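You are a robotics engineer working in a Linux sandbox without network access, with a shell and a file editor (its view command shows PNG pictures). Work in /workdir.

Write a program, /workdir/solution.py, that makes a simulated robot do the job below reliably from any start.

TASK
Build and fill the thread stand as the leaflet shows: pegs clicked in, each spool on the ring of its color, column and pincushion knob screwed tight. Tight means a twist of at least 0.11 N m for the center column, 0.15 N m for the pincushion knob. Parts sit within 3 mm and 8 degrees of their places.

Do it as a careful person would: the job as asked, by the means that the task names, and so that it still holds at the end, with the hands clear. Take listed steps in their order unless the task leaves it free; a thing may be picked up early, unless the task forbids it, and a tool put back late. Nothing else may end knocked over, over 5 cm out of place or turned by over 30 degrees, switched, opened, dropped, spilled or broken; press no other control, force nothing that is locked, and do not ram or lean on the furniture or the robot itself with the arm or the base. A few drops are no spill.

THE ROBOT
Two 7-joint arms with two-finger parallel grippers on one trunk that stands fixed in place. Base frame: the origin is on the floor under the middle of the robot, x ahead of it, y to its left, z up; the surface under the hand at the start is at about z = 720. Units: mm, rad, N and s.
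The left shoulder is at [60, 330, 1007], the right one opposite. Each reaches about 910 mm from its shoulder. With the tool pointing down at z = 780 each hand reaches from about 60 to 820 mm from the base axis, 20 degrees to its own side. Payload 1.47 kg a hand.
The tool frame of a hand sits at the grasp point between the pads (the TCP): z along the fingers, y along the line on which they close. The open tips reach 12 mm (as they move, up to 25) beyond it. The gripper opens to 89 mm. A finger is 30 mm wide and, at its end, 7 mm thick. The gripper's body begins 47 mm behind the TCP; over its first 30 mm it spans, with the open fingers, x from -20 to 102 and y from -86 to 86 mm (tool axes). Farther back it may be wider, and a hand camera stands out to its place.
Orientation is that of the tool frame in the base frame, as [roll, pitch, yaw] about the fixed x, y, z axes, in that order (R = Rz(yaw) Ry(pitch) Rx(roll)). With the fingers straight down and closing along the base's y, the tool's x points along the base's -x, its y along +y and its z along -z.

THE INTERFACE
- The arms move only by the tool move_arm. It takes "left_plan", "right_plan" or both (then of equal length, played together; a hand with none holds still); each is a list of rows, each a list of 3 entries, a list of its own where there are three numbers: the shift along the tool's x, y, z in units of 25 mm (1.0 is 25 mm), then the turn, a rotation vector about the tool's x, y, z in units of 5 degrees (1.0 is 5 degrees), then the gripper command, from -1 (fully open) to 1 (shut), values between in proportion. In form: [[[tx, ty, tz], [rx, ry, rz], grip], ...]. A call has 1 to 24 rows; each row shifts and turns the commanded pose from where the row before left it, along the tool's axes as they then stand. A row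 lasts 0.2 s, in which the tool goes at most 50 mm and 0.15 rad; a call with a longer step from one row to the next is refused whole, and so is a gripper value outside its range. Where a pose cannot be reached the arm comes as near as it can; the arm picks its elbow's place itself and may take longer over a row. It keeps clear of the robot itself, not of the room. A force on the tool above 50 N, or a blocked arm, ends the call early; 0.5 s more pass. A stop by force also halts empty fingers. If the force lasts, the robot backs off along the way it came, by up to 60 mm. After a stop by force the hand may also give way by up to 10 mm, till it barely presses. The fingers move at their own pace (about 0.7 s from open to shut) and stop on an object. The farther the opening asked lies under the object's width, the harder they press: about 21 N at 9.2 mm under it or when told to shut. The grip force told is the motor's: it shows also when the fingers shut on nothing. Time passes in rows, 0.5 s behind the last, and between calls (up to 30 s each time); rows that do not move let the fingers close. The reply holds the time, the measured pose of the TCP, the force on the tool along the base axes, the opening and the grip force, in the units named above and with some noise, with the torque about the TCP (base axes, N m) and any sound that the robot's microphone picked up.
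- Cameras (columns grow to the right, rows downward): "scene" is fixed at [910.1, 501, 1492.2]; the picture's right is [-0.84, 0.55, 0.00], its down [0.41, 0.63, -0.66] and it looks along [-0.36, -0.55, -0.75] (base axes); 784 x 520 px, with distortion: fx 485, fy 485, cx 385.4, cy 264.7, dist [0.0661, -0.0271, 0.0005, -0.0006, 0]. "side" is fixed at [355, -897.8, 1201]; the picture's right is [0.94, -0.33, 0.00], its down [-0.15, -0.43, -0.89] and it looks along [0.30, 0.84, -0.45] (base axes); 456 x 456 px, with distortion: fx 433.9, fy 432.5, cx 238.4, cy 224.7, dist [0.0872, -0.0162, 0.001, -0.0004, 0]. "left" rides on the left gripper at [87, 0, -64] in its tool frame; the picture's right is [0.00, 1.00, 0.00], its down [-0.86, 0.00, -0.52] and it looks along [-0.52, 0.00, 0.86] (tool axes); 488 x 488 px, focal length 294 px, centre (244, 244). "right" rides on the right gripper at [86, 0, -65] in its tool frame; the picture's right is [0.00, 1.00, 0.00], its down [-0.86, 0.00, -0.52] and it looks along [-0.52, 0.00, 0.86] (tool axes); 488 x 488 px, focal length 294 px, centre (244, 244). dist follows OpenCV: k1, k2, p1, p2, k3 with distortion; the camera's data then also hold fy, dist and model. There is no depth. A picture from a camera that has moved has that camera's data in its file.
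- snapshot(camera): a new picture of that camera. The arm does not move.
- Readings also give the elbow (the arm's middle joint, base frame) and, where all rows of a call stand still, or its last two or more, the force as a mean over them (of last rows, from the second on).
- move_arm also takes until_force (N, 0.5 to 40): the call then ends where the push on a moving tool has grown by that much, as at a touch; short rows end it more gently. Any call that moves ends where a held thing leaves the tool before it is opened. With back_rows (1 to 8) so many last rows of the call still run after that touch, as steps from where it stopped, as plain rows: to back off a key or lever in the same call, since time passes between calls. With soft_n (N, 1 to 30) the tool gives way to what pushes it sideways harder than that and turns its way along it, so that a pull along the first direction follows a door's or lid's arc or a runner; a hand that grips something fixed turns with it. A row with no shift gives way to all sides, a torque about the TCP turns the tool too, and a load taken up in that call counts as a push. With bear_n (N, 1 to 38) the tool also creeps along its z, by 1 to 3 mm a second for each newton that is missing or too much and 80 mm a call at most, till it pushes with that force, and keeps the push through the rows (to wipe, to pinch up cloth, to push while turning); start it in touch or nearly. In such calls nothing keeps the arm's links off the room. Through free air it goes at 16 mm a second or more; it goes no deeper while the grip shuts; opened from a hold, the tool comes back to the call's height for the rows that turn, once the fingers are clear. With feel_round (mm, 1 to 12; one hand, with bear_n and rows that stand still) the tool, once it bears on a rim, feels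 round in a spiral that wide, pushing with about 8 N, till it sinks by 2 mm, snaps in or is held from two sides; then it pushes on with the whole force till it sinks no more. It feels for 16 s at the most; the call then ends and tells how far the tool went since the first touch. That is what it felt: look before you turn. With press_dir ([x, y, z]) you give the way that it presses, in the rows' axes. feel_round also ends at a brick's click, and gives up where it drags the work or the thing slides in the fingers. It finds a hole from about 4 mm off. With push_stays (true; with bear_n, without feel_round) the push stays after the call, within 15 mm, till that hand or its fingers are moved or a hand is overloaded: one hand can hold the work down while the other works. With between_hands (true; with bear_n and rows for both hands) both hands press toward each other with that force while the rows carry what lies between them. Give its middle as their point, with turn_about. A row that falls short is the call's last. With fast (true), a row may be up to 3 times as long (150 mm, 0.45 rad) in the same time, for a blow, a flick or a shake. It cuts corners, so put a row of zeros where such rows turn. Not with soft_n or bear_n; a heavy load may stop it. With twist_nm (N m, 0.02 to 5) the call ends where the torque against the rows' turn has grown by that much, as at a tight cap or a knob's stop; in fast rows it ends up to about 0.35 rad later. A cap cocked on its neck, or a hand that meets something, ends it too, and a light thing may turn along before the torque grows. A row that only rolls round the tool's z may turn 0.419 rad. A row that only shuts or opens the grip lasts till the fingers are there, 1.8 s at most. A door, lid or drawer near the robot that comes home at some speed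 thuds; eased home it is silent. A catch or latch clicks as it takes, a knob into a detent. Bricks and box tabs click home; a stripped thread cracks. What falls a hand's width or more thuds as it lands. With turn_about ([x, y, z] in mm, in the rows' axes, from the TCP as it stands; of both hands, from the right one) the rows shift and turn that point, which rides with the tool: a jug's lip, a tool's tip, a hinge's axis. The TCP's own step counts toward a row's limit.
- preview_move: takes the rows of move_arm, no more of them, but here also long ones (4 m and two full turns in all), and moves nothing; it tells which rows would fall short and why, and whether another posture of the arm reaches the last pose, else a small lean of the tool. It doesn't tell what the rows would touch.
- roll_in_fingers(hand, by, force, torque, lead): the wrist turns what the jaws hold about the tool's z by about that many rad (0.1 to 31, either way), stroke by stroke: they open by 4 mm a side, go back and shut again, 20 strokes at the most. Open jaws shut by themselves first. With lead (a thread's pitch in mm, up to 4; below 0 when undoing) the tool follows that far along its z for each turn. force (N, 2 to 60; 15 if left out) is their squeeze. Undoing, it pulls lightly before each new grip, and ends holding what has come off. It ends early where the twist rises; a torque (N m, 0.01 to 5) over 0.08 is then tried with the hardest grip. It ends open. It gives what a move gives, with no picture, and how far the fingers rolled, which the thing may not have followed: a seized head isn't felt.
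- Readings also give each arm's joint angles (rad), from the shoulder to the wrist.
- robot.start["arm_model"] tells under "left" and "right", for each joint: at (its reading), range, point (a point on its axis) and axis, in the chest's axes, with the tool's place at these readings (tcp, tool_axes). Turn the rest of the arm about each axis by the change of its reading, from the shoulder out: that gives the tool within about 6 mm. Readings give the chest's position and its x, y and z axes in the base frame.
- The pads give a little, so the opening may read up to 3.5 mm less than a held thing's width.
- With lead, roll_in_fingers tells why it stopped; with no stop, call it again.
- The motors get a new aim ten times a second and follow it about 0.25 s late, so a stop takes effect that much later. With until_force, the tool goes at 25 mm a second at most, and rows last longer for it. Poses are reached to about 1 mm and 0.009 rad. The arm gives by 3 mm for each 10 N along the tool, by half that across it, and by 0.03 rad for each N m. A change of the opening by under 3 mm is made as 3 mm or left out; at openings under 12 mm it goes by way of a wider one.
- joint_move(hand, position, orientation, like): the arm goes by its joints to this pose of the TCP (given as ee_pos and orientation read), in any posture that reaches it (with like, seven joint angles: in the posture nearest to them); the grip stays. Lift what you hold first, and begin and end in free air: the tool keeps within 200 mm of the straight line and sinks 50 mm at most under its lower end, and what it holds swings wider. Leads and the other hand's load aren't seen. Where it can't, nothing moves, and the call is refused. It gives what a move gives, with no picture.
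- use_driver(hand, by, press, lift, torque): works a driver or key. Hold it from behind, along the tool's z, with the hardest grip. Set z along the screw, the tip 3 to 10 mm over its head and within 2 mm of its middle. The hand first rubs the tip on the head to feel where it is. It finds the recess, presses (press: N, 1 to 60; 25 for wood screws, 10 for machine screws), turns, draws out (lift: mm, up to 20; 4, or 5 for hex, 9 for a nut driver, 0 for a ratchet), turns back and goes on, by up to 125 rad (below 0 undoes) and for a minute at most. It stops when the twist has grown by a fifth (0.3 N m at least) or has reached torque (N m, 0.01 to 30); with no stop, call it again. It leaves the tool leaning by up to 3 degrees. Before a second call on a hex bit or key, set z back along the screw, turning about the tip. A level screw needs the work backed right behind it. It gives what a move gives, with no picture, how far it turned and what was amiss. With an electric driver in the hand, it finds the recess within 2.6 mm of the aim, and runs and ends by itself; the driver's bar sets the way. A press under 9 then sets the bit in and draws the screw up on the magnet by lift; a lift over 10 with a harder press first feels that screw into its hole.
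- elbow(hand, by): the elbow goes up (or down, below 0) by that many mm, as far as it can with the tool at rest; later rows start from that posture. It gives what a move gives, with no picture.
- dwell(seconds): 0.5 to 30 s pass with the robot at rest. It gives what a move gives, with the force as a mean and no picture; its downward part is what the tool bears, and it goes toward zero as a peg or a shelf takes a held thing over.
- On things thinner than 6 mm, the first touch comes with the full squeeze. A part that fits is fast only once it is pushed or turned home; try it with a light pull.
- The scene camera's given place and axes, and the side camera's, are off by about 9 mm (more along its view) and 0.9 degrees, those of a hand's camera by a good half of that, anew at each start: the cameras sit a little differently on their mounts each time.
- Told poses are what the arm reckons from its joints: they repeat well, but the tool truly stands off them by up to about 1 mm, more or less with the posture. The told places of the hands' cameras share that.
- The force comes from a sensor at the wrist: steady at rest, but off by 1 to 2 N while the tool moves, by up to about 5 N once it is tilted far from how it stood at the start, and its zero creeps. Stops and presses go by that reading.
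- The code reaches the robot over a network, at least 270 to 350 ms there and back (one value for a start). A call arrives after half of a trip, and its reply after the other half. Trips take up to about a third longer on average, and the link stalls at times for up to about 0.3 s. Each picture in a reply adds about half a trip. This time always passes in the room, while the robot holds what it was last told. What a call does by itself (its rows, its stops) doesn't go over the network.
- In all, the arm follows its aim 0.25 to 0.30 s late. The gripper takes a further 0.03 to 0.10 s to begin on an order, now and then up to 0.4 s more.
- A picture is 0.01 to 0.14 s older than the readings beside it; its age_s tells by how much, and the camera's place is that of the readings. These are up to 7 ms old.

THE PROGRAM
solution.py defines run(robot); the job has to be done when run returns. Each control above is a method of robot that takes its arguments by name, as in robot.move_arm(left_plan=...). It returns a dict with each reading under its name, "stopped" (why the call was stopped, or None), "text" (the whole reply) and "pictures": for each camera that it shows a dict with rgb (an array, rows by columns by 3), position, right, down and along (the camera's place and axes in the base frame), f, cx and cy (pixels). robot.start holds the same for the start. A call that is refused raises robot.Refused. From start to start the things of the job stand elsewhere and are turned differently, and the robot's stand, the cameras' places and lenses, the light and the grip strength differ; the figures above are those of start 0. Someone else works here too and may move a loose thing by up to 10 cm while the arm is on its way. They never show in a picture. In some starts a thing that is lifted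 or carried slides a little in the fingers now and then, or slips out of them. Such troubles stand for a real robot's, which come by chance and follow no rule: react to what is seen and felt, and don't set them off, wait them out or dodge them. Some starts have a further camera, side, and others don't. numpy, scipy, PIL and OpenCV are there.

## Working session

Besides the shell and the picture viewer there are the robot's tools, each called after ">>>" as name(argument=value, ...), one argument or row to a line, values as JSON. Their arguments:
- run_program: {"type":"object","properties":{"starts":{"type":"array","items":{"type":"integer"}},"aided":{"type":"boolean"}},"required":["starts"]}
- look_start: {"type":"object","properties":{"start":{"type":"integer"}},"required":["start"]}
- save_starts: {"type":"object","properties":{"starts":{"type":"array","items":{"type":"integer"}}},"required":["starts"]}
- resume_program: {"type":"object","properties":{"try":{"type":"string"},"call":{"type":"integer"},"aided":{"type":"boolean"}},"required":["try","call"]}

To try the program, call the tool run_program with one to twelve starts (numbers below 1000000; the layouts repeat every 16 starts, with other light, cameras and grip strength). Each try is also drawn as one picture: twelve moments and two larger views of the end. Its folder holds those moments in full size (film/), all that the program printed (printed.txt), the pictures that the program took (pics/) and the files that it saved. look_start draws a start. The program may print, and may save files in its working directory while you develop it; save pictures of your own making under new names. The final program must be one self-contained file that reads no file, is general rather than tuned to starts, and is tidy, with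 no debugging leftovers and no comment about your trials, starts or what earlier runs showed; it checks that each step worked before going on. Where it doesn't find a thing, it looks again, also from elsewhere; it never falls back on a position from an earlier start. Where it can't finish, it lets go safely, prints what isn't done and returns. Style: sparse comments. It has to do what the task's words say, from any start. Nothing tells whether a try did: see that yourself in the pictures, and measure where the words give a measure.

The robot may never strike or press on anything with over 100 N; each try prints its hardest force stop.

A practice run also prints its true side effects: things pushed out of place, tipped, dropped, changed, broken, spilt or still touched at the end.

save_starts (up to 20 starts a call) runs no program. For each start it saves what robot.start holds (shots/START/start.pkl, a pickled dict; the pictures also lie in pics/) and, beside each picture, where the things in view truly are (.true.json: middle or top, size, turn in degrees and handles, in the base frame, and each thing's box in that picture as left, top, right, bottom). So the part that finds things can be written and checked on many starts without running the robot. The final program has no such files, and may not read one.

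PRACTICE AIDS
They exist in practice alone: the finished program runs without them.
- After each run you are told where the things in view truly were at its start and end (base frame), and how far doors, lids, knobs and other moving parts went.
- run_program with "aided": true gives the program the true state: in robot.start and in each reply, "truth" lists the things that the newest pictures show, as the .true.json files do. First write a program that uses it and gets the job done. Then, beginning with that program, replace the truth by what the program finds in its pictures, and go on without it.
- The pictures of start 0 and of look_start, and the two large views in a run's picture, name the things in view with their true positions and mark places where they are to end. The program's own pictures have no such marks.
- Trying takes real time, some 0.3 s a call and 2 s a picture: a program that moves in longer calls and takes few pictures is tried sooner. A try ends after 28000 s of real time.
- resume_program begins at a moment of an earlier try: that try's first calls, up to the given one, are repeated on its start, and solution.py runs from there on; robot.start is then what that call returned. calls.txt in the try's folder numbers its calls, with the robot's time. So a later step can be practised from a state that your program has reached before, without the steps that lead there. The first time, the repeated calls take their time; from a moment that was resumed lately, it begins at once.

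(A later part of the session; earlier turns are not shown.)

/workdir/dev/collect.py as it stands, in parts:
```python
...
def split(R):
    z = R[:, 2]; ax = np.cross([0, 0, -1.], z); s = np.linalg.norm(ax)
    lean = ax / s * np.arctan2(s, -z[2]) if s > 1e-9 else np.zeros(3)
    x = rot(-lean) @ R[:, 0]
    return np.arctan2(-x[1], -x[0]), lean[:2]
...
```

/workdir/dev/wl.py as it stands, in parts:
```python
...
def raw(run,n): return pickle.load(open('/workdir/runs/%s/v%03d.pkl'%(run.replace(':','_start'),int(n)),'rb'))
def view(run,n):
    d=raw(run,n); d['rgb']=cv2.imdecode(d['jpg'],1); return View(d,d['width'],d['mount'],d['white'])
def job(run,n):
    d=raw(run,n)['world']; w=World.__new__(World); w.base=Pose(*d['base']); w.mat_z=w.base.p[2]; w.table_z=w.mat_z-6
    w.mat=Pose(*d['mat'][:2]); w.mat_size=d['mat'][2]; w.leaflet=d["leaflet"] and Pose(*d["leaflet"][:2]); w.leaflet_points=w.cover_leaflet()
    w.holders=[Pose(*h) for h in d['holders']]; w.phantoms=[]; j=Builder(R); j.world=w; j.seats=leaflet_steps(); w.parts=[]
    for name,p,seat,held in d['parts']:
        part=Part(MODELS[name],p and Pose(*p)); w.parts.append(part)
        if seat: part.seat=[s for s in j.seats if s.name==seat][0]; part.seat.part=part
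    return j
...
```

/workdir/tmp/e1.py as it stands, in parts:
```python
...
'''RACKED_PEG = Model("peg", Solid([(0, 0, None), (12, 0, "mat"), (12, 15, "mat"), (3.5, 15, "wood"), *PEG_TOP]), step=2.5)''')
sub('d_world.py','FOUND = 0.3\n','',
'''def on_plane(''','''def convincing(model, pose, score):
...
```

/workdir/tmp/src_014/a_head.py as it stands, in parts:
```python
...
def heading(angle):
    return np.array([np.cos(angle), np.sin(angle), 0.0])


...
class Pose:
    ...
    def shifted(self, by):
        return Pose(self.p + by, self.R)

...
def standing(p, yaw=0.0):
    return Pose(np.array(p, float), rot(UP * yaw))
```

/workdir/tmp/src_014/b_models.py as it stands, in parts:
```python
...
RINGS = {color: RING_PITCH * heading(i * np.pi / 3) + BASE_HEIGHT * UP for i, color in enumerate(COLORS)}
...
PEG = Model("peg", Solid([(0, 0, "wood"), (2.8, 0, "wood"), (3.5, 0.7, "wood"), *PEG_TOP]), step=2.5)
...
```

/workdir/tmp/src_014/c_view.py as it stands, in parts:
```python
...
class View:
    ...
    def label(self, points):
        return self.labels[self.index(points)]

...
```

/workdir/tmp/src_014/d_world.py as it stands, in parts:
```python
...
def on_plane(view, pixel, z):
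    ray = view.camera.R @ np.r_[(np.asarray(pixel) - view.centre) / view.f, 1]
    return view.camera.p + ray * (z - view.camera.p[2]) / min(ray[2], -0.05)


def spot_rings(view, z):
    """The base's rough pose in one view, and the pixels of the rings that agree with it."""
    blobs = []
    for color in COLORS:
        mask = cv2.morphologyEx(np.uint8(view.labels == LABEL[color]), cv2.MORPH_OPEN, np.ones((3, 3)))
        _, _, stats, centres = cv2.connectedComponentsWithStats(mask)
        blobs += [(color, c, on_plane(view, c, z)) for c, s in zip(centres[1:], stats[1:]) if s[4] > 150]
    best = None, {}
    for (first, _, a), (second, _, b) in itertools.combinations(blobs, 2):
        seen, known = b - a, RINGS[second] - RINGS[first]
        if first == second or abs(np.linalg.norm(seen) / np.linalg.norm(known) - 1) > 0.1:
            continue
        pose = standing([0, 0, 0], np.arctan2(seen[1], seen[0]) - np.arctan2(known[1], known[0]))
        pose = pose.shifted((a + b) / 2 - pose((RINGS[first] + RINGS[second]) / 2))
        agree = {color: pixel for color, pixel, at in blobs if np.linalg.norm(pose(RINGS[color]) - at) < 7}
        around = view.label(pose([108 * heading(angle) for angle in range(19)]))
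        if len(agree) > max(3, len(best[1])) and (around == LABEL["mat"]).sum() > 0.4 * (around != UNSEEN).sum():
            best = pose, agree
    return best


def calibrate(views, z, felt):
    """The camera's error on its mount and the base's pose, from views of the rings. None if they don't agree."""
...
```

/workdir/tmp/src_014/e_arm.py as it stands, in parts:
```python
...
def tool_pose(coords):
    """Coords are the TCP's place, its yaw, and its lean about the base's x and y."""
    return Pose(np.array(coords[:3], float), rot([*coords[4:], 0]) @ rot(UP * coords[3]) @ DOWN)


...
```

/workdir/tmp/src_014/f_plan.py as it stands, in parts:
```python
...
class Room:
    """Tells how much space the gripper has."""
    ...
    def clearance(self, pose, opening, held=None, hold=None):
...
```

```bash
cd /workdir; tail -42 runs/014_start97/log.txt | cut -c1-330
```

```text
[ 171    82]   view 22 left
[ 177    86]     . l [609.2  -9.8 840.4] [-0.19 -0.06 -0.29] F [0.1 0.2 0. ] T -0.01 w 88.8 0.1 q [-0.3 -2.8]
[ 179    86]   view 23 left
[ 181    90]     . l [619.5 -32.3 874.9] [ 0.46  0.   -0.01] F [ 0.1 -0.4  0. ] T 0.0 w 88.8 0.1 q [-0.3 -2.2]
[ 183    90]   view 24 left
[ 186    92]     . l [644.2 -28.  841.3] [1.17 0.   0.  ] F [ 0.1 -0.3  0.2] T 0.01 w 88.8 0.0 q [-0.4 -1.6]
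[ 188    92]   view 25 left
[ 190    95]     . l [650.7 -24.1 849.7] [ 1.86 -0.1  -0.03] F [-0.1 -0.2  0.1] T 0.01 w 88.8 0.0 q [-0.5 -1. ]
[ 192    95]   view 26 left
[ 195    98]     . l [630.   -5.6 841.3] [ 2.57 -0.19 -0.29] F [ 0.   0.4 -0.1] T -0.01 w 88.8 0.0 q [-0.7 -0.5]
[ 197    98]   view 27 left
[ 199   100]     . l [629.5  -5.1 910.9] [ 2.57 -0.19 -0.29] F [-0.2 -0.1  0.3] T 0.01 w 88.8 0.1 q [-0.8 -0.4]
[ 203   105]     . l [470.3 431.1 984.3] [ 0.59  0.   -0.  ] F [-0.1 -0.2 -0.1] T 0.01 w 88.8 0.1 q [-1.1 -2.5]
[ 207   108]     . l [660.4 399.4 984.8] [ 0.46  0.07 -0.13] F [ 0.  -0.1 -0.3] T 0.0 w 88.8 0.0 q [-2.1 -2.4]
[ 210   111]     . l [659.7 110.3 985.5] [-0.    0.   -0.15] F [0.3 0.1 0.4] T 0.02 w 88.8 0.0 q [-2.1 -2.4]
[ 214   113]     . l [469.3 110.2 985.4] [-0.14 -0.   -0.  ] F [-0.5  0.1  0.5] T 0.01 w 88.8 0.0 q [-1.4 -2.5]
[ 218   113]   view 28 left
[ 218   113]   view 29 left
[ 218   113]   view 30 left
[ 218   113]   view 31 left
[ 221   116]     . l [598.8  -7.9 841.2] [-0.19 -0.06 -0.29] F [ 0.  -0.1 -0.3] T 0.0 w 88.8 0.1 q [-2.2 -2.1]
[ 223   116]   view 32 left
[ 225   120]     . l [609.8 -29.3 873.8] [ 0.46 -0.   -0.  ] F [0.  0.3 0. ] T 0.01 w 88.8 0.0 q [-1.7 -1.6]
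[ 227   120]   view 33 left
[ 228   121]     . l [617.4 -27.7 864.5] [ 0.69 -0.01 -0.  ] F [0.3 0.4 0. ] T 0.02 w 88.8 0.1 q [-1.6 -1.4] | left hand out of reach, approached as far as the arm can: row 2 (row 2: joint 1 at its end (1 is at the shoulder); short by 4.0 mm and 0.052 rad)
[ 228   121] Traceback (most recent call last):
  File "solution.py", line 2025, in run
    builder.get_bearings()
    ~~~~~~~~~~~~~~~~~~~~^^
  File "solution.py", line 1405, in get_bearings
    result = self.calibrate(arm, views)
  File "solution.py", line 1439, in calibrate
    arm.go(arm.drawn_in(pose.shifted(UP * max(base.p[2] + 115 - pose.p[2], 0))), rest=1)
    ~~~~~~^^^^^^^^^^^^^^^^^^^^^^^^^^^^^^^^^^^^^^^^^^^^^^^^^^^^^^^^^^^^^^^^^^^^^^^^^^^^^^
  File "solution.py", line 970, in go
    raise self.setback()
<run_path>.Setback: the left arm didn't get there: out of reach

[ 229   122]     . r [ 500.1 -560.1  918.6] [-1.98  0.   -0.  ] F [-0.3  0.  -0.3] T 0.01 w 88.8 0.1 q [-0.7 -1.7]
[ 230   124]     . r [ 500.4 -560.1  919.7] [-1.98  0.   -0.  ] F [-0.1  0.4  0. ] T 0.0 w 88.8 0.0 q [-0.7 -1.7]
[ 232   124]     . l [617.3 -27.6 864.4] [ 0.69 -0.   -0.  ] F [-0.1  0.   0.1] T 0.02 w 88.8 0.1 q [-1.6 -1.4]
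[ 236   129]     . l [503.1 559.1 920.7] [ 1.98  0.   -0.  ] F [-0.2 -0.1  0. ] T 0.02 w 88.8 0.1 q [-1.3 -0.8]
```

```bash
cd /workdir; grep -n -B32 -A12 "passed its limit" runs/014_start99/log.txt | cut -c1-260 | head -70
```

```text
431-[1862   550]     . l [550.9 185.3 819.5] [ 0.52 -0.    0.  ] F [-0.2  0.3 -0.2] T -0.01 w 6.7 25.6 q [-0.1 -2.4]
432-[1863   550] route 0 9 [668.81 -33.58 836.84  -0.01   0.    -0.  ]
433-[1867   550] FAULT drop peg [620.8, 44.7, 874.4]
434-[1867   553]     . l [621.6  44.9 874.3] [ 0.17 -0.    0.  ] F [0.2 0.5 0.2] T -0.01 w 0.0 21.1 q [ 0.1 -2.5]
435-[1867   553] SETBACK the left arm didn't get there: injected
436-[1869   555]     . l [621.6  44.9 874.3] [ 0.17 -0.    0.  ] F [0.2 0.4 0.2] T -0.01 w 0.0 21.4 q [ 0.1 -2.5]
437-[1870   556]     . l [621.6  44.9 874.3] [ 0.17 -0.    0.  ] F [0.2 0.5 0.2] T 0.0 w 20.9 0.1 q [ 0.1 -2.5]
438-[1872   557]     . l [621.2  45.  894.4] [ 0.17 -0.    0.  ] F [-0.4  0.1 -0.5] T -0.01 w 20.9 0.1 q [ 0.1 -2.5]
439-[1872   557] route 0 1 [666.46 122.23 870.84   0.39   0.    -0.  ]
440-[1874   559]     . l [666.6 122.1 870.9] [ 0.39  0.   -0.  ] F [0.2 0.1 0. ] T 0.0 w 88.7 0.0 q [-0.  -2.4]
441-[1875   559]   view 54 left
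442-[1875   559] route 0 1 [579.41  86.87 870.34   0.39   0.09  -0.23]
443-[1877   561]     . l [579.   87.  870.4] [ 0.38  0.09 -0.23] F [ 0.1 -0.2  0. ] T 0.0 w 88.7 0.0 q [-0.1 -2.1]
444-[1879   561]   view 55 left
445-[1895   561]    doubt [620.  78. 729.] 90 0.04 [1 1 1 1 1 1 1 1 1 1 1 1]
446-[1895   561]    doubt [626.  72. 729.] 90 0.04 [1 1 1 1 1 1 1 1 1 1 1 1]
447-[1895   561]    doubt [475. 163. 723.] 92 0.21 [1 1 1 1 1 1 1 1 1 1 1 1]
448-[1895   561]    doubt [695. 119. 729.] 90 0.02 [1 1 1 1 1 1 1 1 1 1 1 1]
449-[1895   561]    doubt [474. 145. 723.] 88 0.24 [1 1 1 1 1 1 1 1 1 1 1 1]
450-[1896   561]    doubt [690. 132. 729.] 90 0.03 [1 1 1 1 1 1 1 1 1 1 1 1]
451-[1896   561]    doubt [607.  92. 729.] 90 0.1 [1 1 1 1 1 1 1 1 1 1 1 1]
452-[1896   561]    doubt [681. 108. 747.] 91 0.02 [0 0 0 1 1 0 0 0 0 0 0 0]
453-[1896   561]    doubt [675. 115. 748.] 51 0.02 [1 1 1 1 0 0 0 0 0 0 0 0]
454-[1896   561] found peg [619.6  78.4 729.1] 90 0.88
455-[1898   561] plan peg left  pitch -45 w 7 corner depth 1.8 open 21 [598.3 101.2 755.    2.3  -0.6  -0.5] [541.9 160.6 789.6   1.2   0.7  -0.3]
456-[1923   561] preview every row is in reach
457-[1923   561] route 0 1 [578.01 122.95 779.19   2.32  -0.29  -0.27]
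458-[1931   581]     . l [577.8 122.5 778.9] [ 2.32 -0.29 -0.27] F [-0.1 -0.2 -0.1] T 0.01 w 60.0 0.1 q [ 0.  -1.1]
459-[1933   581]   view 56 left
460-[1933   581]    doubt [620.  79. 729.] 90 0.01 [1 1 1 1 1 1 1 1 1 1 1 1]
461-[1933   581] measure peg [619.9  78.8 728.8] moved [ 0.3  0.4 -0.3] tilt 90.0 0.86 0.86
462-[1933   581] route 0 1 [588.   113.03 770.32   2.32  -0.57  -0.54]
463:[1938   584]     . l [584.8 121.6 767.7] [ 2.33 -0.43 -0.41] F [0.6 1.2 0.3] T -0.07 w 60.0 0.1 q [ 0.7 -1.8] | stops so far: 1, the hardest at 50 N | stopped in row 3 (left hand): the force on the tool passed its limit at 50 N (the readings are from after
464:[1938   584] SETBACK the left arm didn't get there: stopped in row 3 (left hand): the force on the tool passed its limit at 50 N (the readings are from after the stop); the commanded pose is now the measured one
465-[1940   584] route 0 4 [500.   560.   920.     1.98   0.    -0.  ]
466-[1957   589]     . l [501.2 555.  923.4] [ 1.97  0.01 -0.  ] F [-0.3  0.1 -0.2] T -0.01 w 60.0 0.0 q [-0.2 -1.7] | stops so far: 1, the hardest at 50 N
467-[1957   589] plan peg right  pitch 78 w 7 corner depth 1.8 open 21 [609.1  90.4 754.4  -0.8  -0.2  -0.1] [526.7 193.7 774.4  -3.5  -0.5  -1.3]
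468-[1959   589] preview every row is in reach
469-[1959   589] route 0 9 [645.01  51.83 803.49  -0.82  -0.15  -0.14]
470-[1968   594]     . r [643.7  52.5 804.2] [-0.82 -0.15 -0.14] F [ 0.5 -0.6  0.5] T -0.02 w 60.0 0.0 q [-0.3 -1.7] | stops so far: 1, the hardest at 50 N
471-[1970   594]   view 57 right
472-[1970   594]    doubt [620.  79. 729.] 90 0.07 [1 1 1 1 1 1 1 1 1 1 1 1]
473-[1970   594] measure peg [619.8  78.8 728.9] moved [-0.1  0.1  0.1] tilt 90.0 0.85 0.85
474-[1970   594] route 0 1 [606.27  93.38 773.02  -0.82  -0.15  -0.14]
475-[1973   596]     . r [605.5  94.  773.8] [-0.82 -0.15 -0.14] F [-0.1 -0.5  0.2] T -0.02 w 60.0 0.0 q [-0.3 -1.6] | stops so far: 1, the hardest at 50 N
476-[1975   596]   view 58 right
```

```bash
cd /workdir; head -62 runs/014_start97/log.txt | cut -c1-200 | grep -v "^\[.*\]   view" ; cd dev; python3 vlib.py 014:97 10 11 12 13 14 15 16 17 18
```

```text
[   0     0]     . r [ 415.4 -204.4 1042.8] [-0.  0. -0.] F [0. 0. 0.] T 0.0 w 88.8 0.1 q [-0.8 -2.4]
[   0     0]     . l [608.7 249.7 985.8] [0. 0. 0.] F [0. 0. 0.] T 0.0 w 88.8 0.0 q [ 0.8 -2.8]
[   3     2]     . r [ 470.1 -430.4  984.8] [-0.59  0.    0.  ] F [ 0.3 -0.1  0.1] T 0.0 w 88.8 0.0 q [-0.4 -2.7]
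[   6     5]     . l [469.5 430.  984.8] [0.59 0.   0.  ] F [-0.2 -0.2  0. ] T 0.0 w 88.8 0.0 q [-0.4 -2.7]
[   7     6]     . r [ 470.3 -429.8  984.9] [-0.58  0.   -0.  ] F [ 0.  -0.1  0.1] T 0.01 w 88.8 0.1 q [-0.4 -2.7]
[  13     9]     . r [ 660.3 -399.   985.5] [-0.46 -0.07 -0.14] F [0.1 0.4 0.6] T 0.0 w 88.8 0.1 q [-0.3 -2.8]
[  18    12]     . r [ 658.8 -108.6  984.9] [ 0.01 -0.   -0.16] F [ 0.1 -0.1  0.3] T 0.01 w 88.8 0.1 q [-0.1 -2.8]
[  23    14]     . r [ 469.7 -110.2  985.2] [0.14 0.   0.  ] F [-0.2 -0.1  0. ] T 0.01 w 88.8 0.1 q [-0.  -2.8]
[  28    17]     . r [604.4 -27.6 840.6] [ 0.14  0.04 -0.29] F [0.  0.1 0.4] T 0.0 w 88.8 0.1 q [-0.1 -2.6]
[  35    20]     . r [617.1  -6.2 873.7] [-0.52  0.    0.  ] F [-0.1 -0.2  0.4] T 0.01 w 88.8 0.1 q [-0.1 -2.1]
[  39    23]     . r [641.6 -11.1 840.7] [-1.21 -0.01  0.  ] F [-0.2 -0.2  0.2] T 0.0 w 88.8 0.0 q [-0.2 -1.5]
[  45    26]     . r [648.  -16.3 850.2] [-1.91  0.09 -0.03] F [-0.3  0.   0.7] T 0.0 w 88.8 0.1 q [-0.3 -0.9]
[  50    29]     . r [626.  -33.5 841.2] [-2.62  0.18 -0.3 ] F [0.3 0.3 0.3] T 0.01 w 88.8 0.0 q [-0.5 -0.4]
[  53    29] misfits [0.3  0.35 0.21 0.23 0.27 0.26 0.3 ]
[  59    34]     . r [611.5 -33.6 814.8] [-1.07  0.    0.  ] F [0.4 0.1 0.1] T 0.02 w 0.0 19.3 q [-0.2 -1.7]
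[  60    35]     . r [612.1 -33.2 774. ] [-1.08  0.    0.  ] F [0.  0.2 0.2] T 0.01 w 0.0 19.7 q [-0.2 -1.7]
[  64    37]     . r [612.1 -32.8 766.4] [-1.08 -0.   -0.01] F [0.  0.1 0.7] T 0.01 w 0.0 19.1 q [-0.2 -1.7] | stopped in row 6 (right hand): TOUCH
[  68    38]     . r [612.2 -32.8 766.3] [-1.08  0.   -0.01] F [-0.8  0.7  4.2] T 0.02 w 0.0 19.3 q [-0.2 -1.7]
[  72    39]     . r [612.  -32.9 766.4] [-1.08 -0.   -0.01] F [-0.5 -0.2  0.8] T 0.02 w 0.0 19.6 q [-0.2 -1.7]
[  72    39] felt 724.85 [643.77 -16.01 724.85] [ 3.1794 -5.6246 -3.5404 -0.012   0.008  -0.0017]
[  73    39] misfits [0.3  0.35 0.2  0.23 0.26 0.26 0.3 ]
[  78    41]     . r [612.1 -33.3 910.1] [-1.08 -0.01 -0.  ] F [ 0.3  0.  -0.1] T 0.01 w 88.8 0.1 q [-0.2 -1.6]
[  78    41] mount [ 3.1775 -5.6253 -3.5404 -0.012   0.008  -0.0018] [643.77 -16.01 724.85] 0.5243349847170129 [0. 0. 0.] [-1.37 -0.41 -0.76]
[  85    44]     . r [ 500.2 -560.2  918. ] [-1.98  0.   -0.  ] F [ 0.1  0.2 -0.2] T 0.0 w 88.8 0.1 q [-0.7 -1.7]
[  87    46]     . l [470.2 429.6 984.9] [0.59 0.   0.  ] F [-0.2  0.   0. ] T 0.0 w 88.8 0.1 q [-0.4 -2.7]
[  94    48]     . l [660.7 399.6 984.6] [ 0.46  0.07 -0.13] F [-0.2 -0.4  0.1] T 0.0 w 88.8 0.0 q [-0.3 -2.8]
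[ 103    52]     . l [660.4 109.6 985.4] [-0.   -0.   -0.14] F [ 0.1 -0.2  0.2] T 0.0 w 88.8 0.1 q [-0.1 -2.8]
[ 109    54]     . l [469.3 109.4 984.7] [-0.14 -0.   -0.  ] F [-0.4  0.  -0.5] T 0.01 w 88.8 0.3 q [-0.  -2.8]
[ 118    57]     . l [599.   -7.1 840.9] [-0.19 -0.05 -0.29] F [-0.1 -0.1  0. ] T 0.0 w 88.8 0.1 q [-0.1 -2.6]
[ 126    60]     . l [610.3 -29.4 874.5] [ 0.46  0.   -0.  ] F [-0.4 -0.1  0.2] T 0.0 w 88.8 0.0 q [-0.1 -2.1]
[ 133    63]     . l [634.6 -25.7 840.8] [ 1.16 -0.   -0.  ] F [0.1 0.2 0.2] T 0.01 w 88.8 0.2 q [-0.2 -1.5]
[ 139    66]     . l [641.2 -21.2 849.8] [ 1.87 -0.1  -0.03] F [ 0.1  0.2 -0.2] T 0.0 w 88.8 0.0 q [-0.3 -0.9]
[ 146    69]     . l [620.5  -2.3 841.2] [ 2.56 -0.19 -0.29] F [-0.5  0.2  0.1] T 0.01 w 88.8 0.1 q [-0.4 -0.4]
[ 150    71]     . l [619.1  -2.2 911.3] [ 2.56 -0.19 -0.29] F [-0.6  0.  -0.2] T 0.01 w 88.8 0.0 q [-0.5 -0.3]
[ 154    74]     . l [500.7 370.2 949.5] [ 1.79  0.   -0.  ] F [-0.1 -0.3  0.5] T 0.01 w 88.8 0.0 q [-0.7 -1.4]
[ 159    76]     . l [690.3 339.6 950.1] [ 1.72 -0.   -0.  ] F [-0.3  0.2  0.3] T 0.0 w 88.8 0.1 q [-0.6 -1.7]
[ 164    80]     . l [683.8  52.1 950.5] [1.28 0.   0.  ] F [-0.3  0.2 -0.1] T 0.0 w 88.8 0.1 q [-0.4 -1.6]
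[ 168    82]     . l [499.4  49.7 950. ] [ 1.13  0.   -0.  ] F [-0.2  0.1 -0.3] T 0.02 w 88.8 0.1 q [-0.5 -1.5]
[ 177    86]     . l [609.2  -9.8 840.4] [-0.19 -0.06 -0.29] F [0.1 0.2 0. ] T -0.01 w 88.8 0.1 q [-0.3 -2.8]
```

View /workdir/runs/014_start97/film.png

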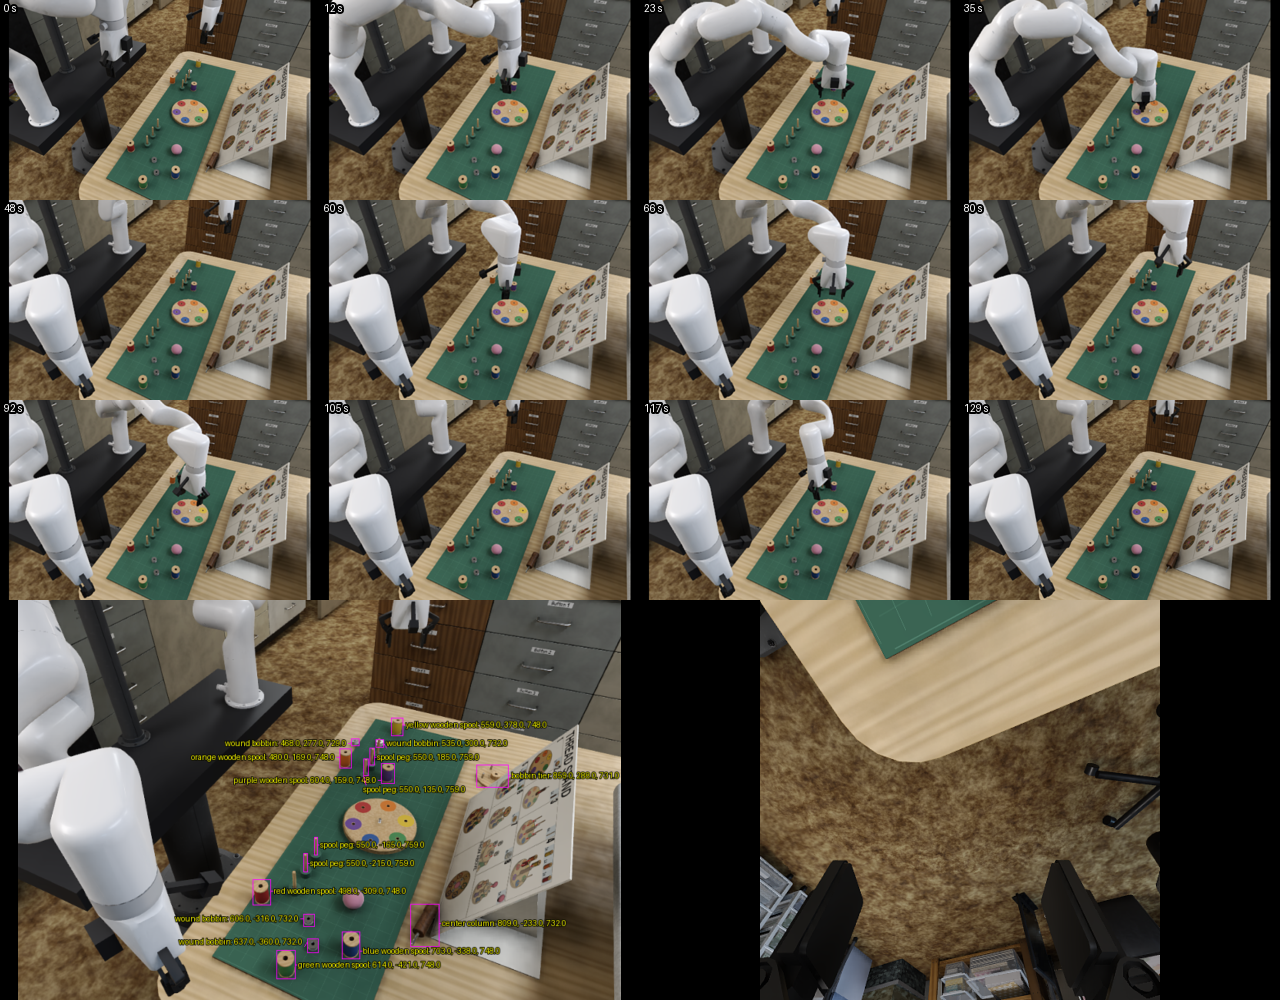

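```bash
cd /workdir/dev; cat > /tmp/a.py <<'E'
import sys; sys.path.insert(0,'/workdir/dev')
from wl import *
run='014:97'; pal=np.uint8([[0,90,60],[220,190,130],[100,60,30],[160,160,160],[0,0,0],[255,150,200],[255,255,0],[255,128,0],[255,0,0],[140,0,200],[0,60,255],[0,255,0],[60,60,120]])
rows=[]
for ns in ((10,11,12,13),(14,15,16,17)):
    V=[view(run,n) for n in ns]
    for n,v in zip(ns,V): print(n,raw(run,n)['white'],list(spot_rings(v,742)[1]))
    rows+=[np.hstack([v.rgb for v in V]),np.hstack([pal[v.labels] for v in V])]
cv2.imwrite('/workdir/tmp/v.png',cv2.resize(np.vstack(rows),None,fx=.65,fy=.65,interpolation=cv2.INTER_AREA)[...,::-1])
E
python3 /tmp/a.py
```

```text
10 [-0.50192666 -0.1898861   4.2141285 ] []
11 [-0.50192666 -0.1898861   4.2141285 ] []
12 [-0.50192666 -0.1898861   4.2141285 ] ['yellow', 'orange', 'red', 'purple', 'blue', 'green']
13 [-0.50192666 -0.1898861   4.2141285 ] ['yellow', 'orange', 'red', 'purple', 'blue', 'green']
14 [-0.50192666 -0.1898861   4.2141285 ] []
15 [-0.50192666 -0.1898861   4.2141285 ] ['yellow', 'orange', 'red', 'purple', 'blue', 'green']
16 [-0.50192666 -0.1898861   4.2141285 ] []
17 [-0.50192666 -0.1898861   4.2141285 ] []
```

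View /workdir/tmp/v.png

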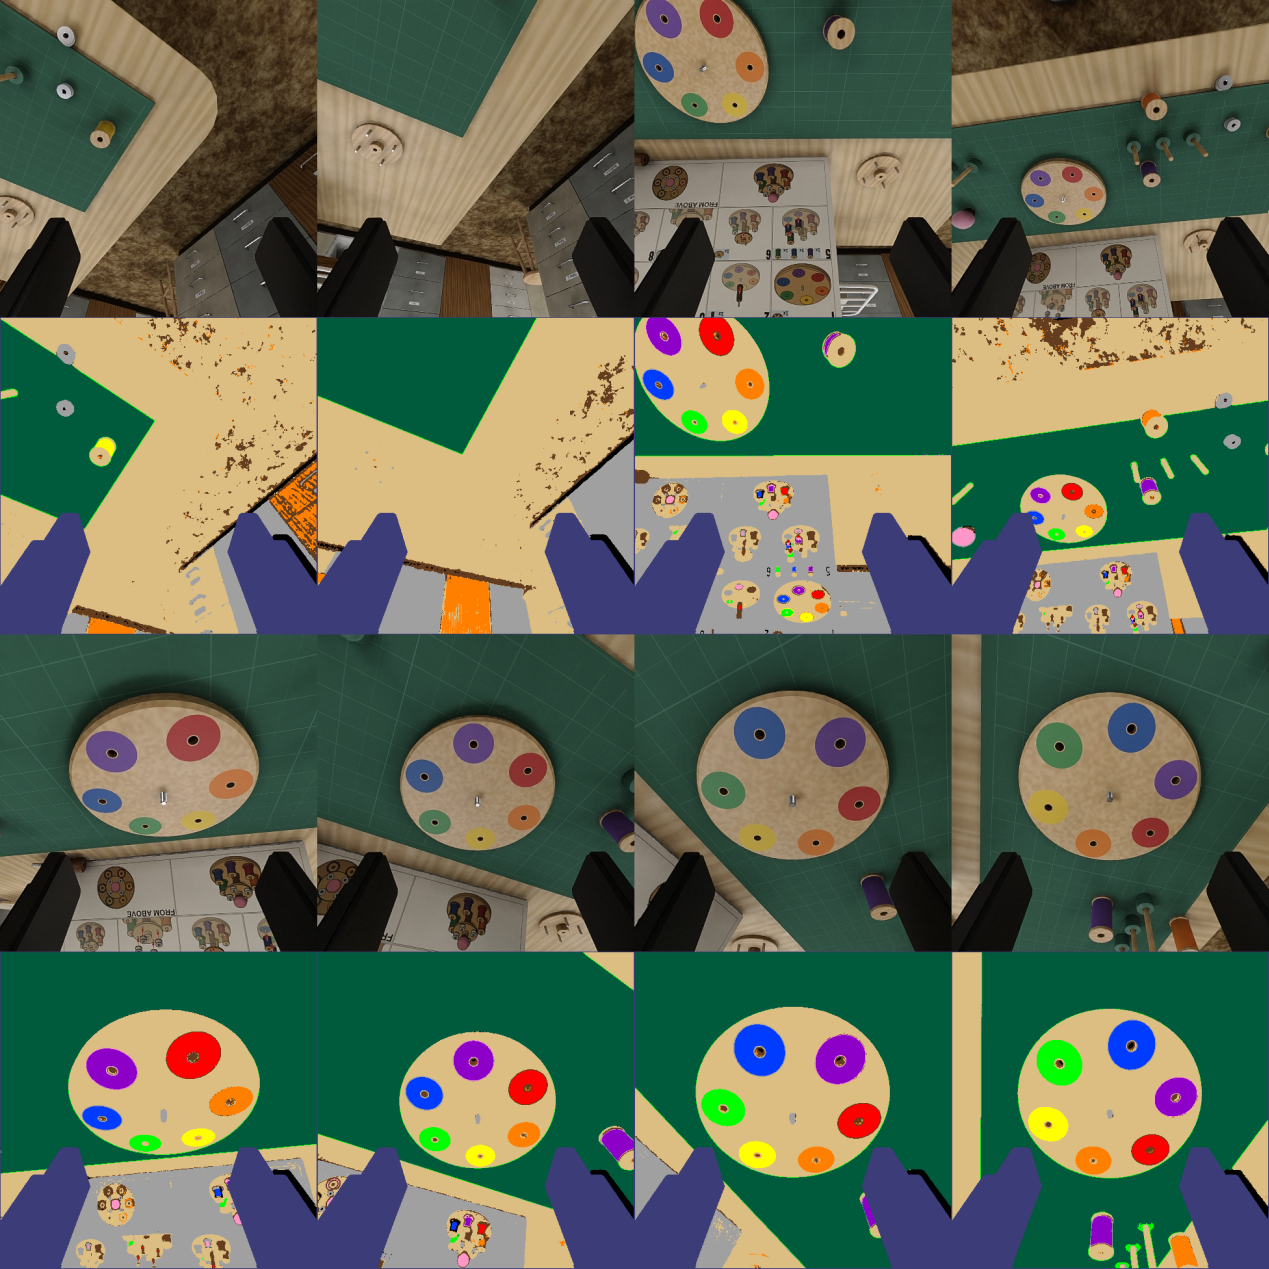

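```bash
cd /workdir; python3 - <<'E'
import sys; sys.path.insert(0,'/workdir/dev'); from ed import *
cut('d_world.py','''        if first == second or abs(np.linalg.norm(seen)''','''        if len(agree) > max(3''','''        scale = np.linalg.norm(seen) / max(np.linalg.norm(known), 1)
        if first == second or abs(scale - 1) > 0.25:
            continue
        pose, zoom = standing([0, 0, 0], np.arctan2(seen[1], seen[0]) - np.arctan2(known[1], known[0])), [scale, scale, 1]
        pose = pose.shifted((a + b) / 2 - pose((RINGS[first] + RINGS[second]) / 2 * zoom))
        agree = {color: pixel for color, pixel, at in blobs if np.linalg.norm(pose(RINGS[color] * zoom) - at) < 8}
        around = view.label(pose([108 * scale * heading(angle) for angle in range(19)]))
''')
E
sed -n 18,40p src/d_world.py
cat > /tmp/a.py <<'E'
import sys; sys.path.insert(0,'/workdir/dev')
from wl import *
import wl; wl.log=print
run='014:97'
for ns in (range(10,19),range(19,28)):
    V=[view(run,n) for n in ns]
    for n,v in zip(ns,V):
        b,r=spot_rings(v,742)
        if r: print(n,len(r),b.p.round(1),round(np.linalg.norm(on_plane(v,r['red'],742)-on_plane(v,r['green'],742))/124,3))
    print(calibrate(V,726,False))
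E
python3 /tmp/a.py; grep -h "\] mount" runs/*/log.txt | sed 's/.*mount \[//; s/\].*//' | python3 -c "
import sys,numpy as np
a=np.unique(np.round([list(map(float,l.split())) for l in sys.stdin],3),axis=0); print(len(a),a.std(0).round(3),abs(a).max(0))"
```

```text
def spot_rings(view, z):
    """The base's rough pose in one view, and the pixels of the rings that agree with it."""
    blobs = []
    for color in COLORS:
        mask = cv2.morphologyEx(np.uint8(view.labels == LABEL[color]), cv2.MORPH_OPEN, np.ones((3, 3)))
        _, _, stats, centres = cv2.connectedComponentsWithStats(mask)
        blobs += [(color, c, on_plane(view, c, z)) for c, s in zip(centres[1:], stats[1:]) if s[4] > 150]
    best = None, {}
    for (first, _, a), (second, _, b) in itertools.combinations(blobs, 2):
        seen, known = b - a, RINGS[second] - RINGS[first]
        scale = np.linalg.norm(seen) / max(np.linalg.norm(known), 1)
        if first == second or abs(scale - 1) > 0.25:
            continue
        pose, zoom = standing([0, 0, 0], np.arctan2(seen[1], seen[0]) - np.arctan2(known[1], known[0])), [scale, scale, 1]
        pose = pose.shifted((a + b) / 2 - pose((RINGS[first] + RINGS[second]) / 2 * zoom))
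        agree = {color: pixel for color, pixel, at in blobs if np.linalg.norm(pose(RINGS[color] * zoom) - at) < 8}
        around = view.label(pose([108 * scale * heading(angle) for angle in range(19)]))
        if len(agree) > max(3, len(best[1])) and (around == LABEL["mat"]).sum() > 0.4 * (around != UNSEEN).sum():
            best = pose, agree
    return best


12 6 [637.3 -17.6 726. ] 1.053
13 6 [650.5 -16.3 726. ] 1.052
14 6 [647.2 -10.1 726. ] 1.121
15 6 [644.8  -9.4 726. ] 1.094
16 6 [641.6 -10.6 726. ] 1.116
17 6 [640.  -13.7 726. ] 1.107
18 6 [640.1 -16.9 726. ] 1.107
misfits [0.1  0.12 0.08 0.07 0.09 0.1  0.07]
(array([-4.4043169 , -4.36830694, 18.83679226, -0.00609924,  0.00060732,  0.00217561]), Pose(p=array([644.53582019, -14.54000591, 725.25001838]), R=array([[ 0.86647476, -0.49922088,  0.        ],
       [ 0.49922088,  0.86647476,  0.        ],
       [ 0.        ,  0.        ,  1.        ]])))
21 4 [636.9 -21.  726. ] 1.068
22 6 [647. -19. 726.] 0.988
23 6 [646.   -9.9 726. ] 1.121
24 6 [643.8  -9.1 726. ] 1.095
25 6 [640.5 -10.4 726. ] 1.117
26 6 [639.  -13.2 726. ] 1.106
27 6 [639.1 -16.6 726. ] 1.107
misfits [0.15 0.11 0.09 0.08 0.08 0.11 0.08]
(array([-4.18094888, -4.3502166 , 18.56204585, -0.00687004, -0.00044537,  0.00233712]), Pose(p=array([644.43425617, -14.49360594, 725.61501488]), R=array([[ 0.8666425 , -0.49892963,  0.        ],
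       [ 0.49892963,  0.8666425 ,  0.        ],
       [ 0.        ,  0.        ,  1.        ]])))
107 [3.582e+00 3.392e+00 6.575e+00 6.000e-03 5.000e-03 6.000e-03] [9.9410e+00 9.0910e+00 1.7018e+01 1.4000e-02 1.1000e-02 1.4000e-02]
```

```bash
cd /workdir; grep -n -B14 -A3 "passed its limit" runs/014_start102/log.txt | cut -c1-230 | head -20; cat > /tmp/a.py <<'E'
import sys; sys.path.insert(0,'/workdir/dev')
from wl import *
j=job('014:99',56); w=j.world; part=[p for p in w.parts if p.model is PEG and p.pose and p.pose.tilt>1][0]
room=Room(w,part); pose=tool_pose([588,113,770.3,2.32,-0.57,-0.54])
print([ (o,round(room.clearance(pose,o),1)) for o in (60,45,33,21)],[h.p.round() for h in w.holders])
E
python3 /tmp/a.py
```

```text
1010-[3924  1384] route 0 1 [ 500.   -560.    920.     -1.98    0.     -0.  ]
1011-[3950  1415]     . r [ 499.2 -560.   919.6] [-1.98  0.   -0.01] F [-0.4  0.   0.5] T -0.01 w 59.8 0.1 q [-0.9 -1.8]
1012-[3950  1415] plan peg left  pitch -90 w 7 corner depth 1.8 open 13 [574.8 169.5 752.6   1.4   0.   -0. ] [471.4  36.3 752.5   2.6  -0.   -0. ]
1013-[3950  1415] preview every row is in reach
1014-[3950  1415] route 0 1 [585.15 230.4  789.68   1.4    0.    -0.  ]
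1015-[3953  1418]     . l [584.7 230.5 789.3] [1.4 0.  0. ] F [-0.2  0.  -0.6] T 0.02 w 60.1 0.1 q [-0.7 -1.9]
1016-[3955  1418]   view 114 left
1017-[3955  1418]    doubt [569. 132. 729.] 90 0.01 [1 1 1 1 1 1 1 1 1 1 1 1]
1018-[3955  1418] measure peg [568.8 132.3 729.1] moved [ 0.2 -0.5 -0.1] tilt 90.0 0.79 0.79
1019-[3955  1418] route 0 1 [575.06 169.   769.77   1.4   -0.     0.  ]
1020-[3957  1420]     . l [574.8 168.7 770.3] [ 1.4  0.  -0. ] F [-0.4 -0.2 -0.4] T 0.01 w 60.1 0.1 q [-0.6 -1.8]
1021-[3958  1420]   view 115 left
1022-[3958  1420]    doubt [569. 133. 729.] 90 0.02 [1 1 1 1 1 1 1 1 1 1 1 1]
1023-[3958  1420] measure peg [568.9 132.7 729.1] moved [ 0.1  0.3 -0. ] tilt 90.0 0.86 0.82
1024:[3961  1422]     . l [574.4 169.  765.5] [1.4 0.  0. ] F [-0.4  0.1  0.9] T 0.01 w 43.2 0.3 q [-0.6 -1.8] | stops so far: 1, the hardest at 50 N | stopped in row 3 (left hand): the force on the tool passed its limit at 50 N (
1025:[3961  1422] SETBACK the left arm didn't get there: stopped in row 3 (left hand): the force on the tool passed its limit at 50 N (the readings are from after the stop); the commanded pose is now the measured one
1026-[3983  1422] plan peg left  pitch -90 w 7 corner depth 1.8 open 13 [575.2 169.3 752.4   1.4  -0.    0. ] [471.4  36.3 752.5   2.6  -0.   -0. ]
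1027-[4096  1422] preview every row is in reach
1028-[4096  1422] route 0 1 [585.64 230.27 789.46   1.4   -0.     0.  ]
[(60, np.float64(3.4)), (45, np.float64(6.7)), (33, np.float64(11.9)), (21, np.float64(16.2))] [array([ 551., -265.,  725.]), array([ 551., -215.,  725.]), array([551., 185., 725.]), array([ 551., -315.,  725.]), array([551., 135., 725.]), array([551.,  85., 725.])]
```

```bash
cd /workdir; cat dev/lg.sh; dev/lg.sh 014:102 | sed -n '/FAULT drop peg/,$p' | grep -v doubt | tail -95 | cut -c1-200
```

```text
#!/bin/bash
# lg.sh run:start 'from' 'to'   (full)   or   lg.sh run:start  (brief)
f=/workdir/runs/${1/:/_start}/log.txt
if [ -z "$2" ]; then grep -v '  view\|     \. \|route\|preview every\|found' $f | cut -c7-200
else sed -n "/$2/,/${3:-ZZZZ}/p" $f | grep -v 'route\|preview every' | cut -c7-330 | sed 's/  */ /g; s/\[ /[/g; s/ \]/]/g' | awk '/ view /{printf "(v%s) ",$3; next}{print}'; fi
  761] ===== peg at purple
  761] rss 231 fault at 150
  761] plan peg right final pitch 0 w 7  depth 9.0 open 21 [ 550.4 -263.   795.4   -1.9    0.     0. ] [590.2 -93.6 799.8  -0.2   0.   -0. ]
  764] measure peg [ 550.5 -262.6  758.2] moved [ 0.2  0.5 -0. ] tilt 0.1 0.74 0.79
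  767] measure peg [ 550.6 -262.6  758.1] moved [ 0.  -0.  -0.1] tilt 0.1 0.78 0.57
  772] gripped 6.8 [ 0.  -0.3 16.3]
  773] FAULT drop peg [629.4, -155.9, 837.8]
  778] SETBACK the right arm didn't get there: injected
  786] plan peg right  pitch 85 w 7 corner depth 1.0 open 21 [ 637.2 -134.2  773.9   -1.8    0.2   -0.1] [ 532.6 -227.6  797.5   -2.4    1.    -1.1]
  808] measure peg [ 629.1 -162.6  739.4] moved [-0.1 -0.1  0.2] tilt 70.4 0.82 0.81
  810] measure peg [ 629.1 -162.6  739.4] moved [ 0.  0. -0.] tilt 70.5 0.84 0.81
  815] gripped 6.8 [-12.5   0.   21. ]
  826] probe [ 1.1 -0.5] -14.2 0.0
  826] set down [ 1.1 -0.5  0.8]
  828] plan peg right final pitch 0 w 7  depth 9.0 open 21 [ 551.2 -213.3  795.4   -1.9   -0.     0. ] [590.2 -93.6 799.8  -0.2   0.   -0. ]
  833] measure peg [ 550.2 -212.9  758.2] moved [-1.   0.5 -0. ] tilt 0.4 0.72 0.79
  835] measure peg [ 550.2 -213.   758.2] moved [-0.  -0.1  0. ] tilt 0.7 0.77 0.55
  841] gripped 6.8 [ 0.3  0.3 16. ]
  846] carrier base [644.  -62.4 725.7] 29.8 0.74
  849] carrier base [643.9 -62.3 725.6] 29.8 0.74
  857] probe [-0.2 -0.1] -5.0 4.6
  858] at [-0.1 -0.2  7.8] -0.5
  862] pushed [-0.3  0.1  3.8] 10.2 0
  876] pressed -0.9 1
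  878] ===== peg at blue
  878] rss 231 fault at 147
  878] plan peg right final pitch 0 w 7  depth 9.0 open 21 [ 550.6 -313.   795.2   -1.9    0.    -0. ] [ 643.6 -124.3  799.8   -4.2    0.    -0. ]
  882] measure peg [ 550.8 -312.9  758.1] moved [ 0.2  0.1 -0. ] tilt 0.1 0.75 0.8
  884] measure peg [ 550.7 -312.8  758.1] moved [-0.1  0.   0.1] tilt 0.1 0.79 0.58
  889] gripped 6.8 [ 0.2 -0.3 15.8]
  891] FAULT drop peg [582.1, -171.3, 865.8]
  895] SETBACK the right arm didn't get there: injected
  904] plan peg right final pitch 0 w 7  depth 9.0 open 21 [ 576.9 -195.2  795.7   -1.7    0.     0. ] [ 643.6 -124.3  799.8   -4.2    0.    -0. ]
  922] measure peg [ 577.1 -195.1  758.7] moved [0.2 0.1 0.1] tilt 0.0 0.81 0.81
  924] measure peg [ 577.  -194.9  758.4] moved [-0.   0.2 -0.2] tilt 0.0 0.87 0.82
  930] gripped 6.8 [ 0.7  0.  15.8]
  936] carrier base [642.7 -62.3 725.7] 29.4 0.71
  939] carrier base [642.8 -62.2 725.7] 29.4 0.72
  946] probe [-0.1 -0.2] -5.0 4.1
  947] at [-0.2 -0.1  8.2] 0.2
  952] pushed [-0.  -0.   3.6] 11.1 0
  967] pressed -1.0 1
  968] ===== peg at green
  968] rss 231 fault at None
 1004] measure peg [565.  132.4 729.1] moved [-0.   0.3 -0.4] tilt 90.1 0.86 0.77
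 1004] SETBACK the peg couldn't be gripped where it was
 1004] drag peg right [573.7 129.7 760.   -3.5  -0.1  -0.2] [34. 29.  0.]
 1048] SETBACK the peg couldn't be gripped where it was
 1089] measure peg [565.9 132.2 729. ] moved [0.1 0.1 0.5] tilt 90.0 0.86 0.76
 1089] SETBACK the peg couldn't be gripped where it was
 1089] drag peg right [574.6 129.5 759.8  -3.5  -0.1  -0.2] [34. 29.  0.]
 1134] SETBACK the peg couldn't be gripped where it was
 1174] measure peg [567.7 132.3 729. ] moved [0.5 0.4 0.4] tilt 90.0 0.85 0.75
 1174] SETBACK the peg couldn't be gripped where it was
 1174] drag peg right [574.6 129.6 759.9  -3.5  -0.1  -0.2] [34. 29.  0.]
 1208] untangle [3.063, -1.459, -1.593, 1.442, -1.681, 1.6, 1.607]
 1234] SETBACK the peg couldn't be gripped where it was
 1274] measure peg [568.9 132.9 729.1] moved [0.4 0.2 0.5] tilt 90.0 0.83 0.73
 1274] SETBACK the peg couldn't be gripped where it was
 1274] plan peg left  pitch -90 w 7 corner depth 1.8 open 13 [575.2 169.6 752.5   1.4  -0.    0. ] [471.4  36.3 752.5   2.6  -0.   -0. ]
 1298] measure peg [568.7 132.4 729.1] moved [-0.1 -0.5 -0. ] tilt 90.0 0.8 0.8
 1301] measure peg [568.8 132.6 729.1] moved [ 0.1  0.2 -0.1] tilt 90.0 0.87 0.83
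 1304] early touch [-0.4 -0.6  6.1]
 1307] SETBACK the fingers missed the peg
 1307] plan peg left  pitch 90 w 7 corner depth 1.8 open 13 [575.1 169.3 752.4   4.5  -0.    0. ] [503.7  54.9 752.5   4.7  -0.   -0. ]
 1336] measure peg [569.1 133.  729. ] moved [ 0.3  0.4 -0. ] tilt 90.0 0.83 0.83
 1339] measure peg [569.  133.  729.3] moved [-0.1  0.   0.3] tilt 90.0 0.86 0.83
 1343] early touch [ 0.6 -0.8  4.3]
 1350] SETBACK the fingers missed the peg
 1377] plan peg right final pitch 0 w 7  depth 9.0 open 21 [573.8 158.3 795.7  -1.2   0.    0. ] [696.2 -93.8 799.8  -3.2   0.   -0. ]
 1382] measure peg [572.5 155.8 758.6] moved [-1.1 -2.5  0.1] tilt 0.0 0.46 0.46
 1384] measure peg [568.6 132.8 729.2] moved [ -3.9 -23.  -29.4] tilt 90.0 0.86 0.8
 1384] SETBACK the peg lay otherwise than it had seemed
 1415] plan peg left  pitch -90 w 7 corner depth 1.8 open 13 [574.8 169.5 752.6   1.4   0.   -0. ] [471.4  36.3 752.5   2.6  -0.   -0. ]
 1418] measure peg [568.8 132.3 729.1] moved [ 0.2 -0.5 -0.1] tilt 90.0 0.79 0.79
 1420] measure peg [568.9 132.7 729.1] moved [ 0.1  0.3 -0. ] tilt 90.0 0.86 0.82
 1422] SETBACK the left arm didn't get there: stopped in row 3 (left hand): the force on the tool passed its limit at 50 N (the readings are from after the stop); the commanded pose is now the m
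 1422] plan peg left  pitch -90 w 7 corner depth 1.8 open 13 [575.2 169.3 752.4   1.4  -0.    0. ] [471.4  36.3 752.5   2.6  -0.   -0. ]
 1446] measure peg [568.8 132.5 729.2] moved [-0.1 -0.1  0. ] tilt 90.0 0.79 0.79
 1448] measure peg [569.  132.6 729.1] moved [ 0.2  0.1 -0. ] tilt 90.0 0.87 0.84
 1452] early touch [-0.3  1.4  4. ]
 1454] SETBACK the fingers missed the peg
 1454] TROUBLE it failed too often
 1454] ===== yellow spool
 1454] ===== orange spool
 1454] ===== red spool
 1454] ===== purple spool
 1454] ===== blue spool
 1454] ===== green spool
 1454] ===== bobbin tier
 1454] ===== bobbin 1
 1454] ===== bobbin 2
 1454] ===== bobbin 3
 1454] ===== bobbin 4
 1454] ===== pincushion knob
```

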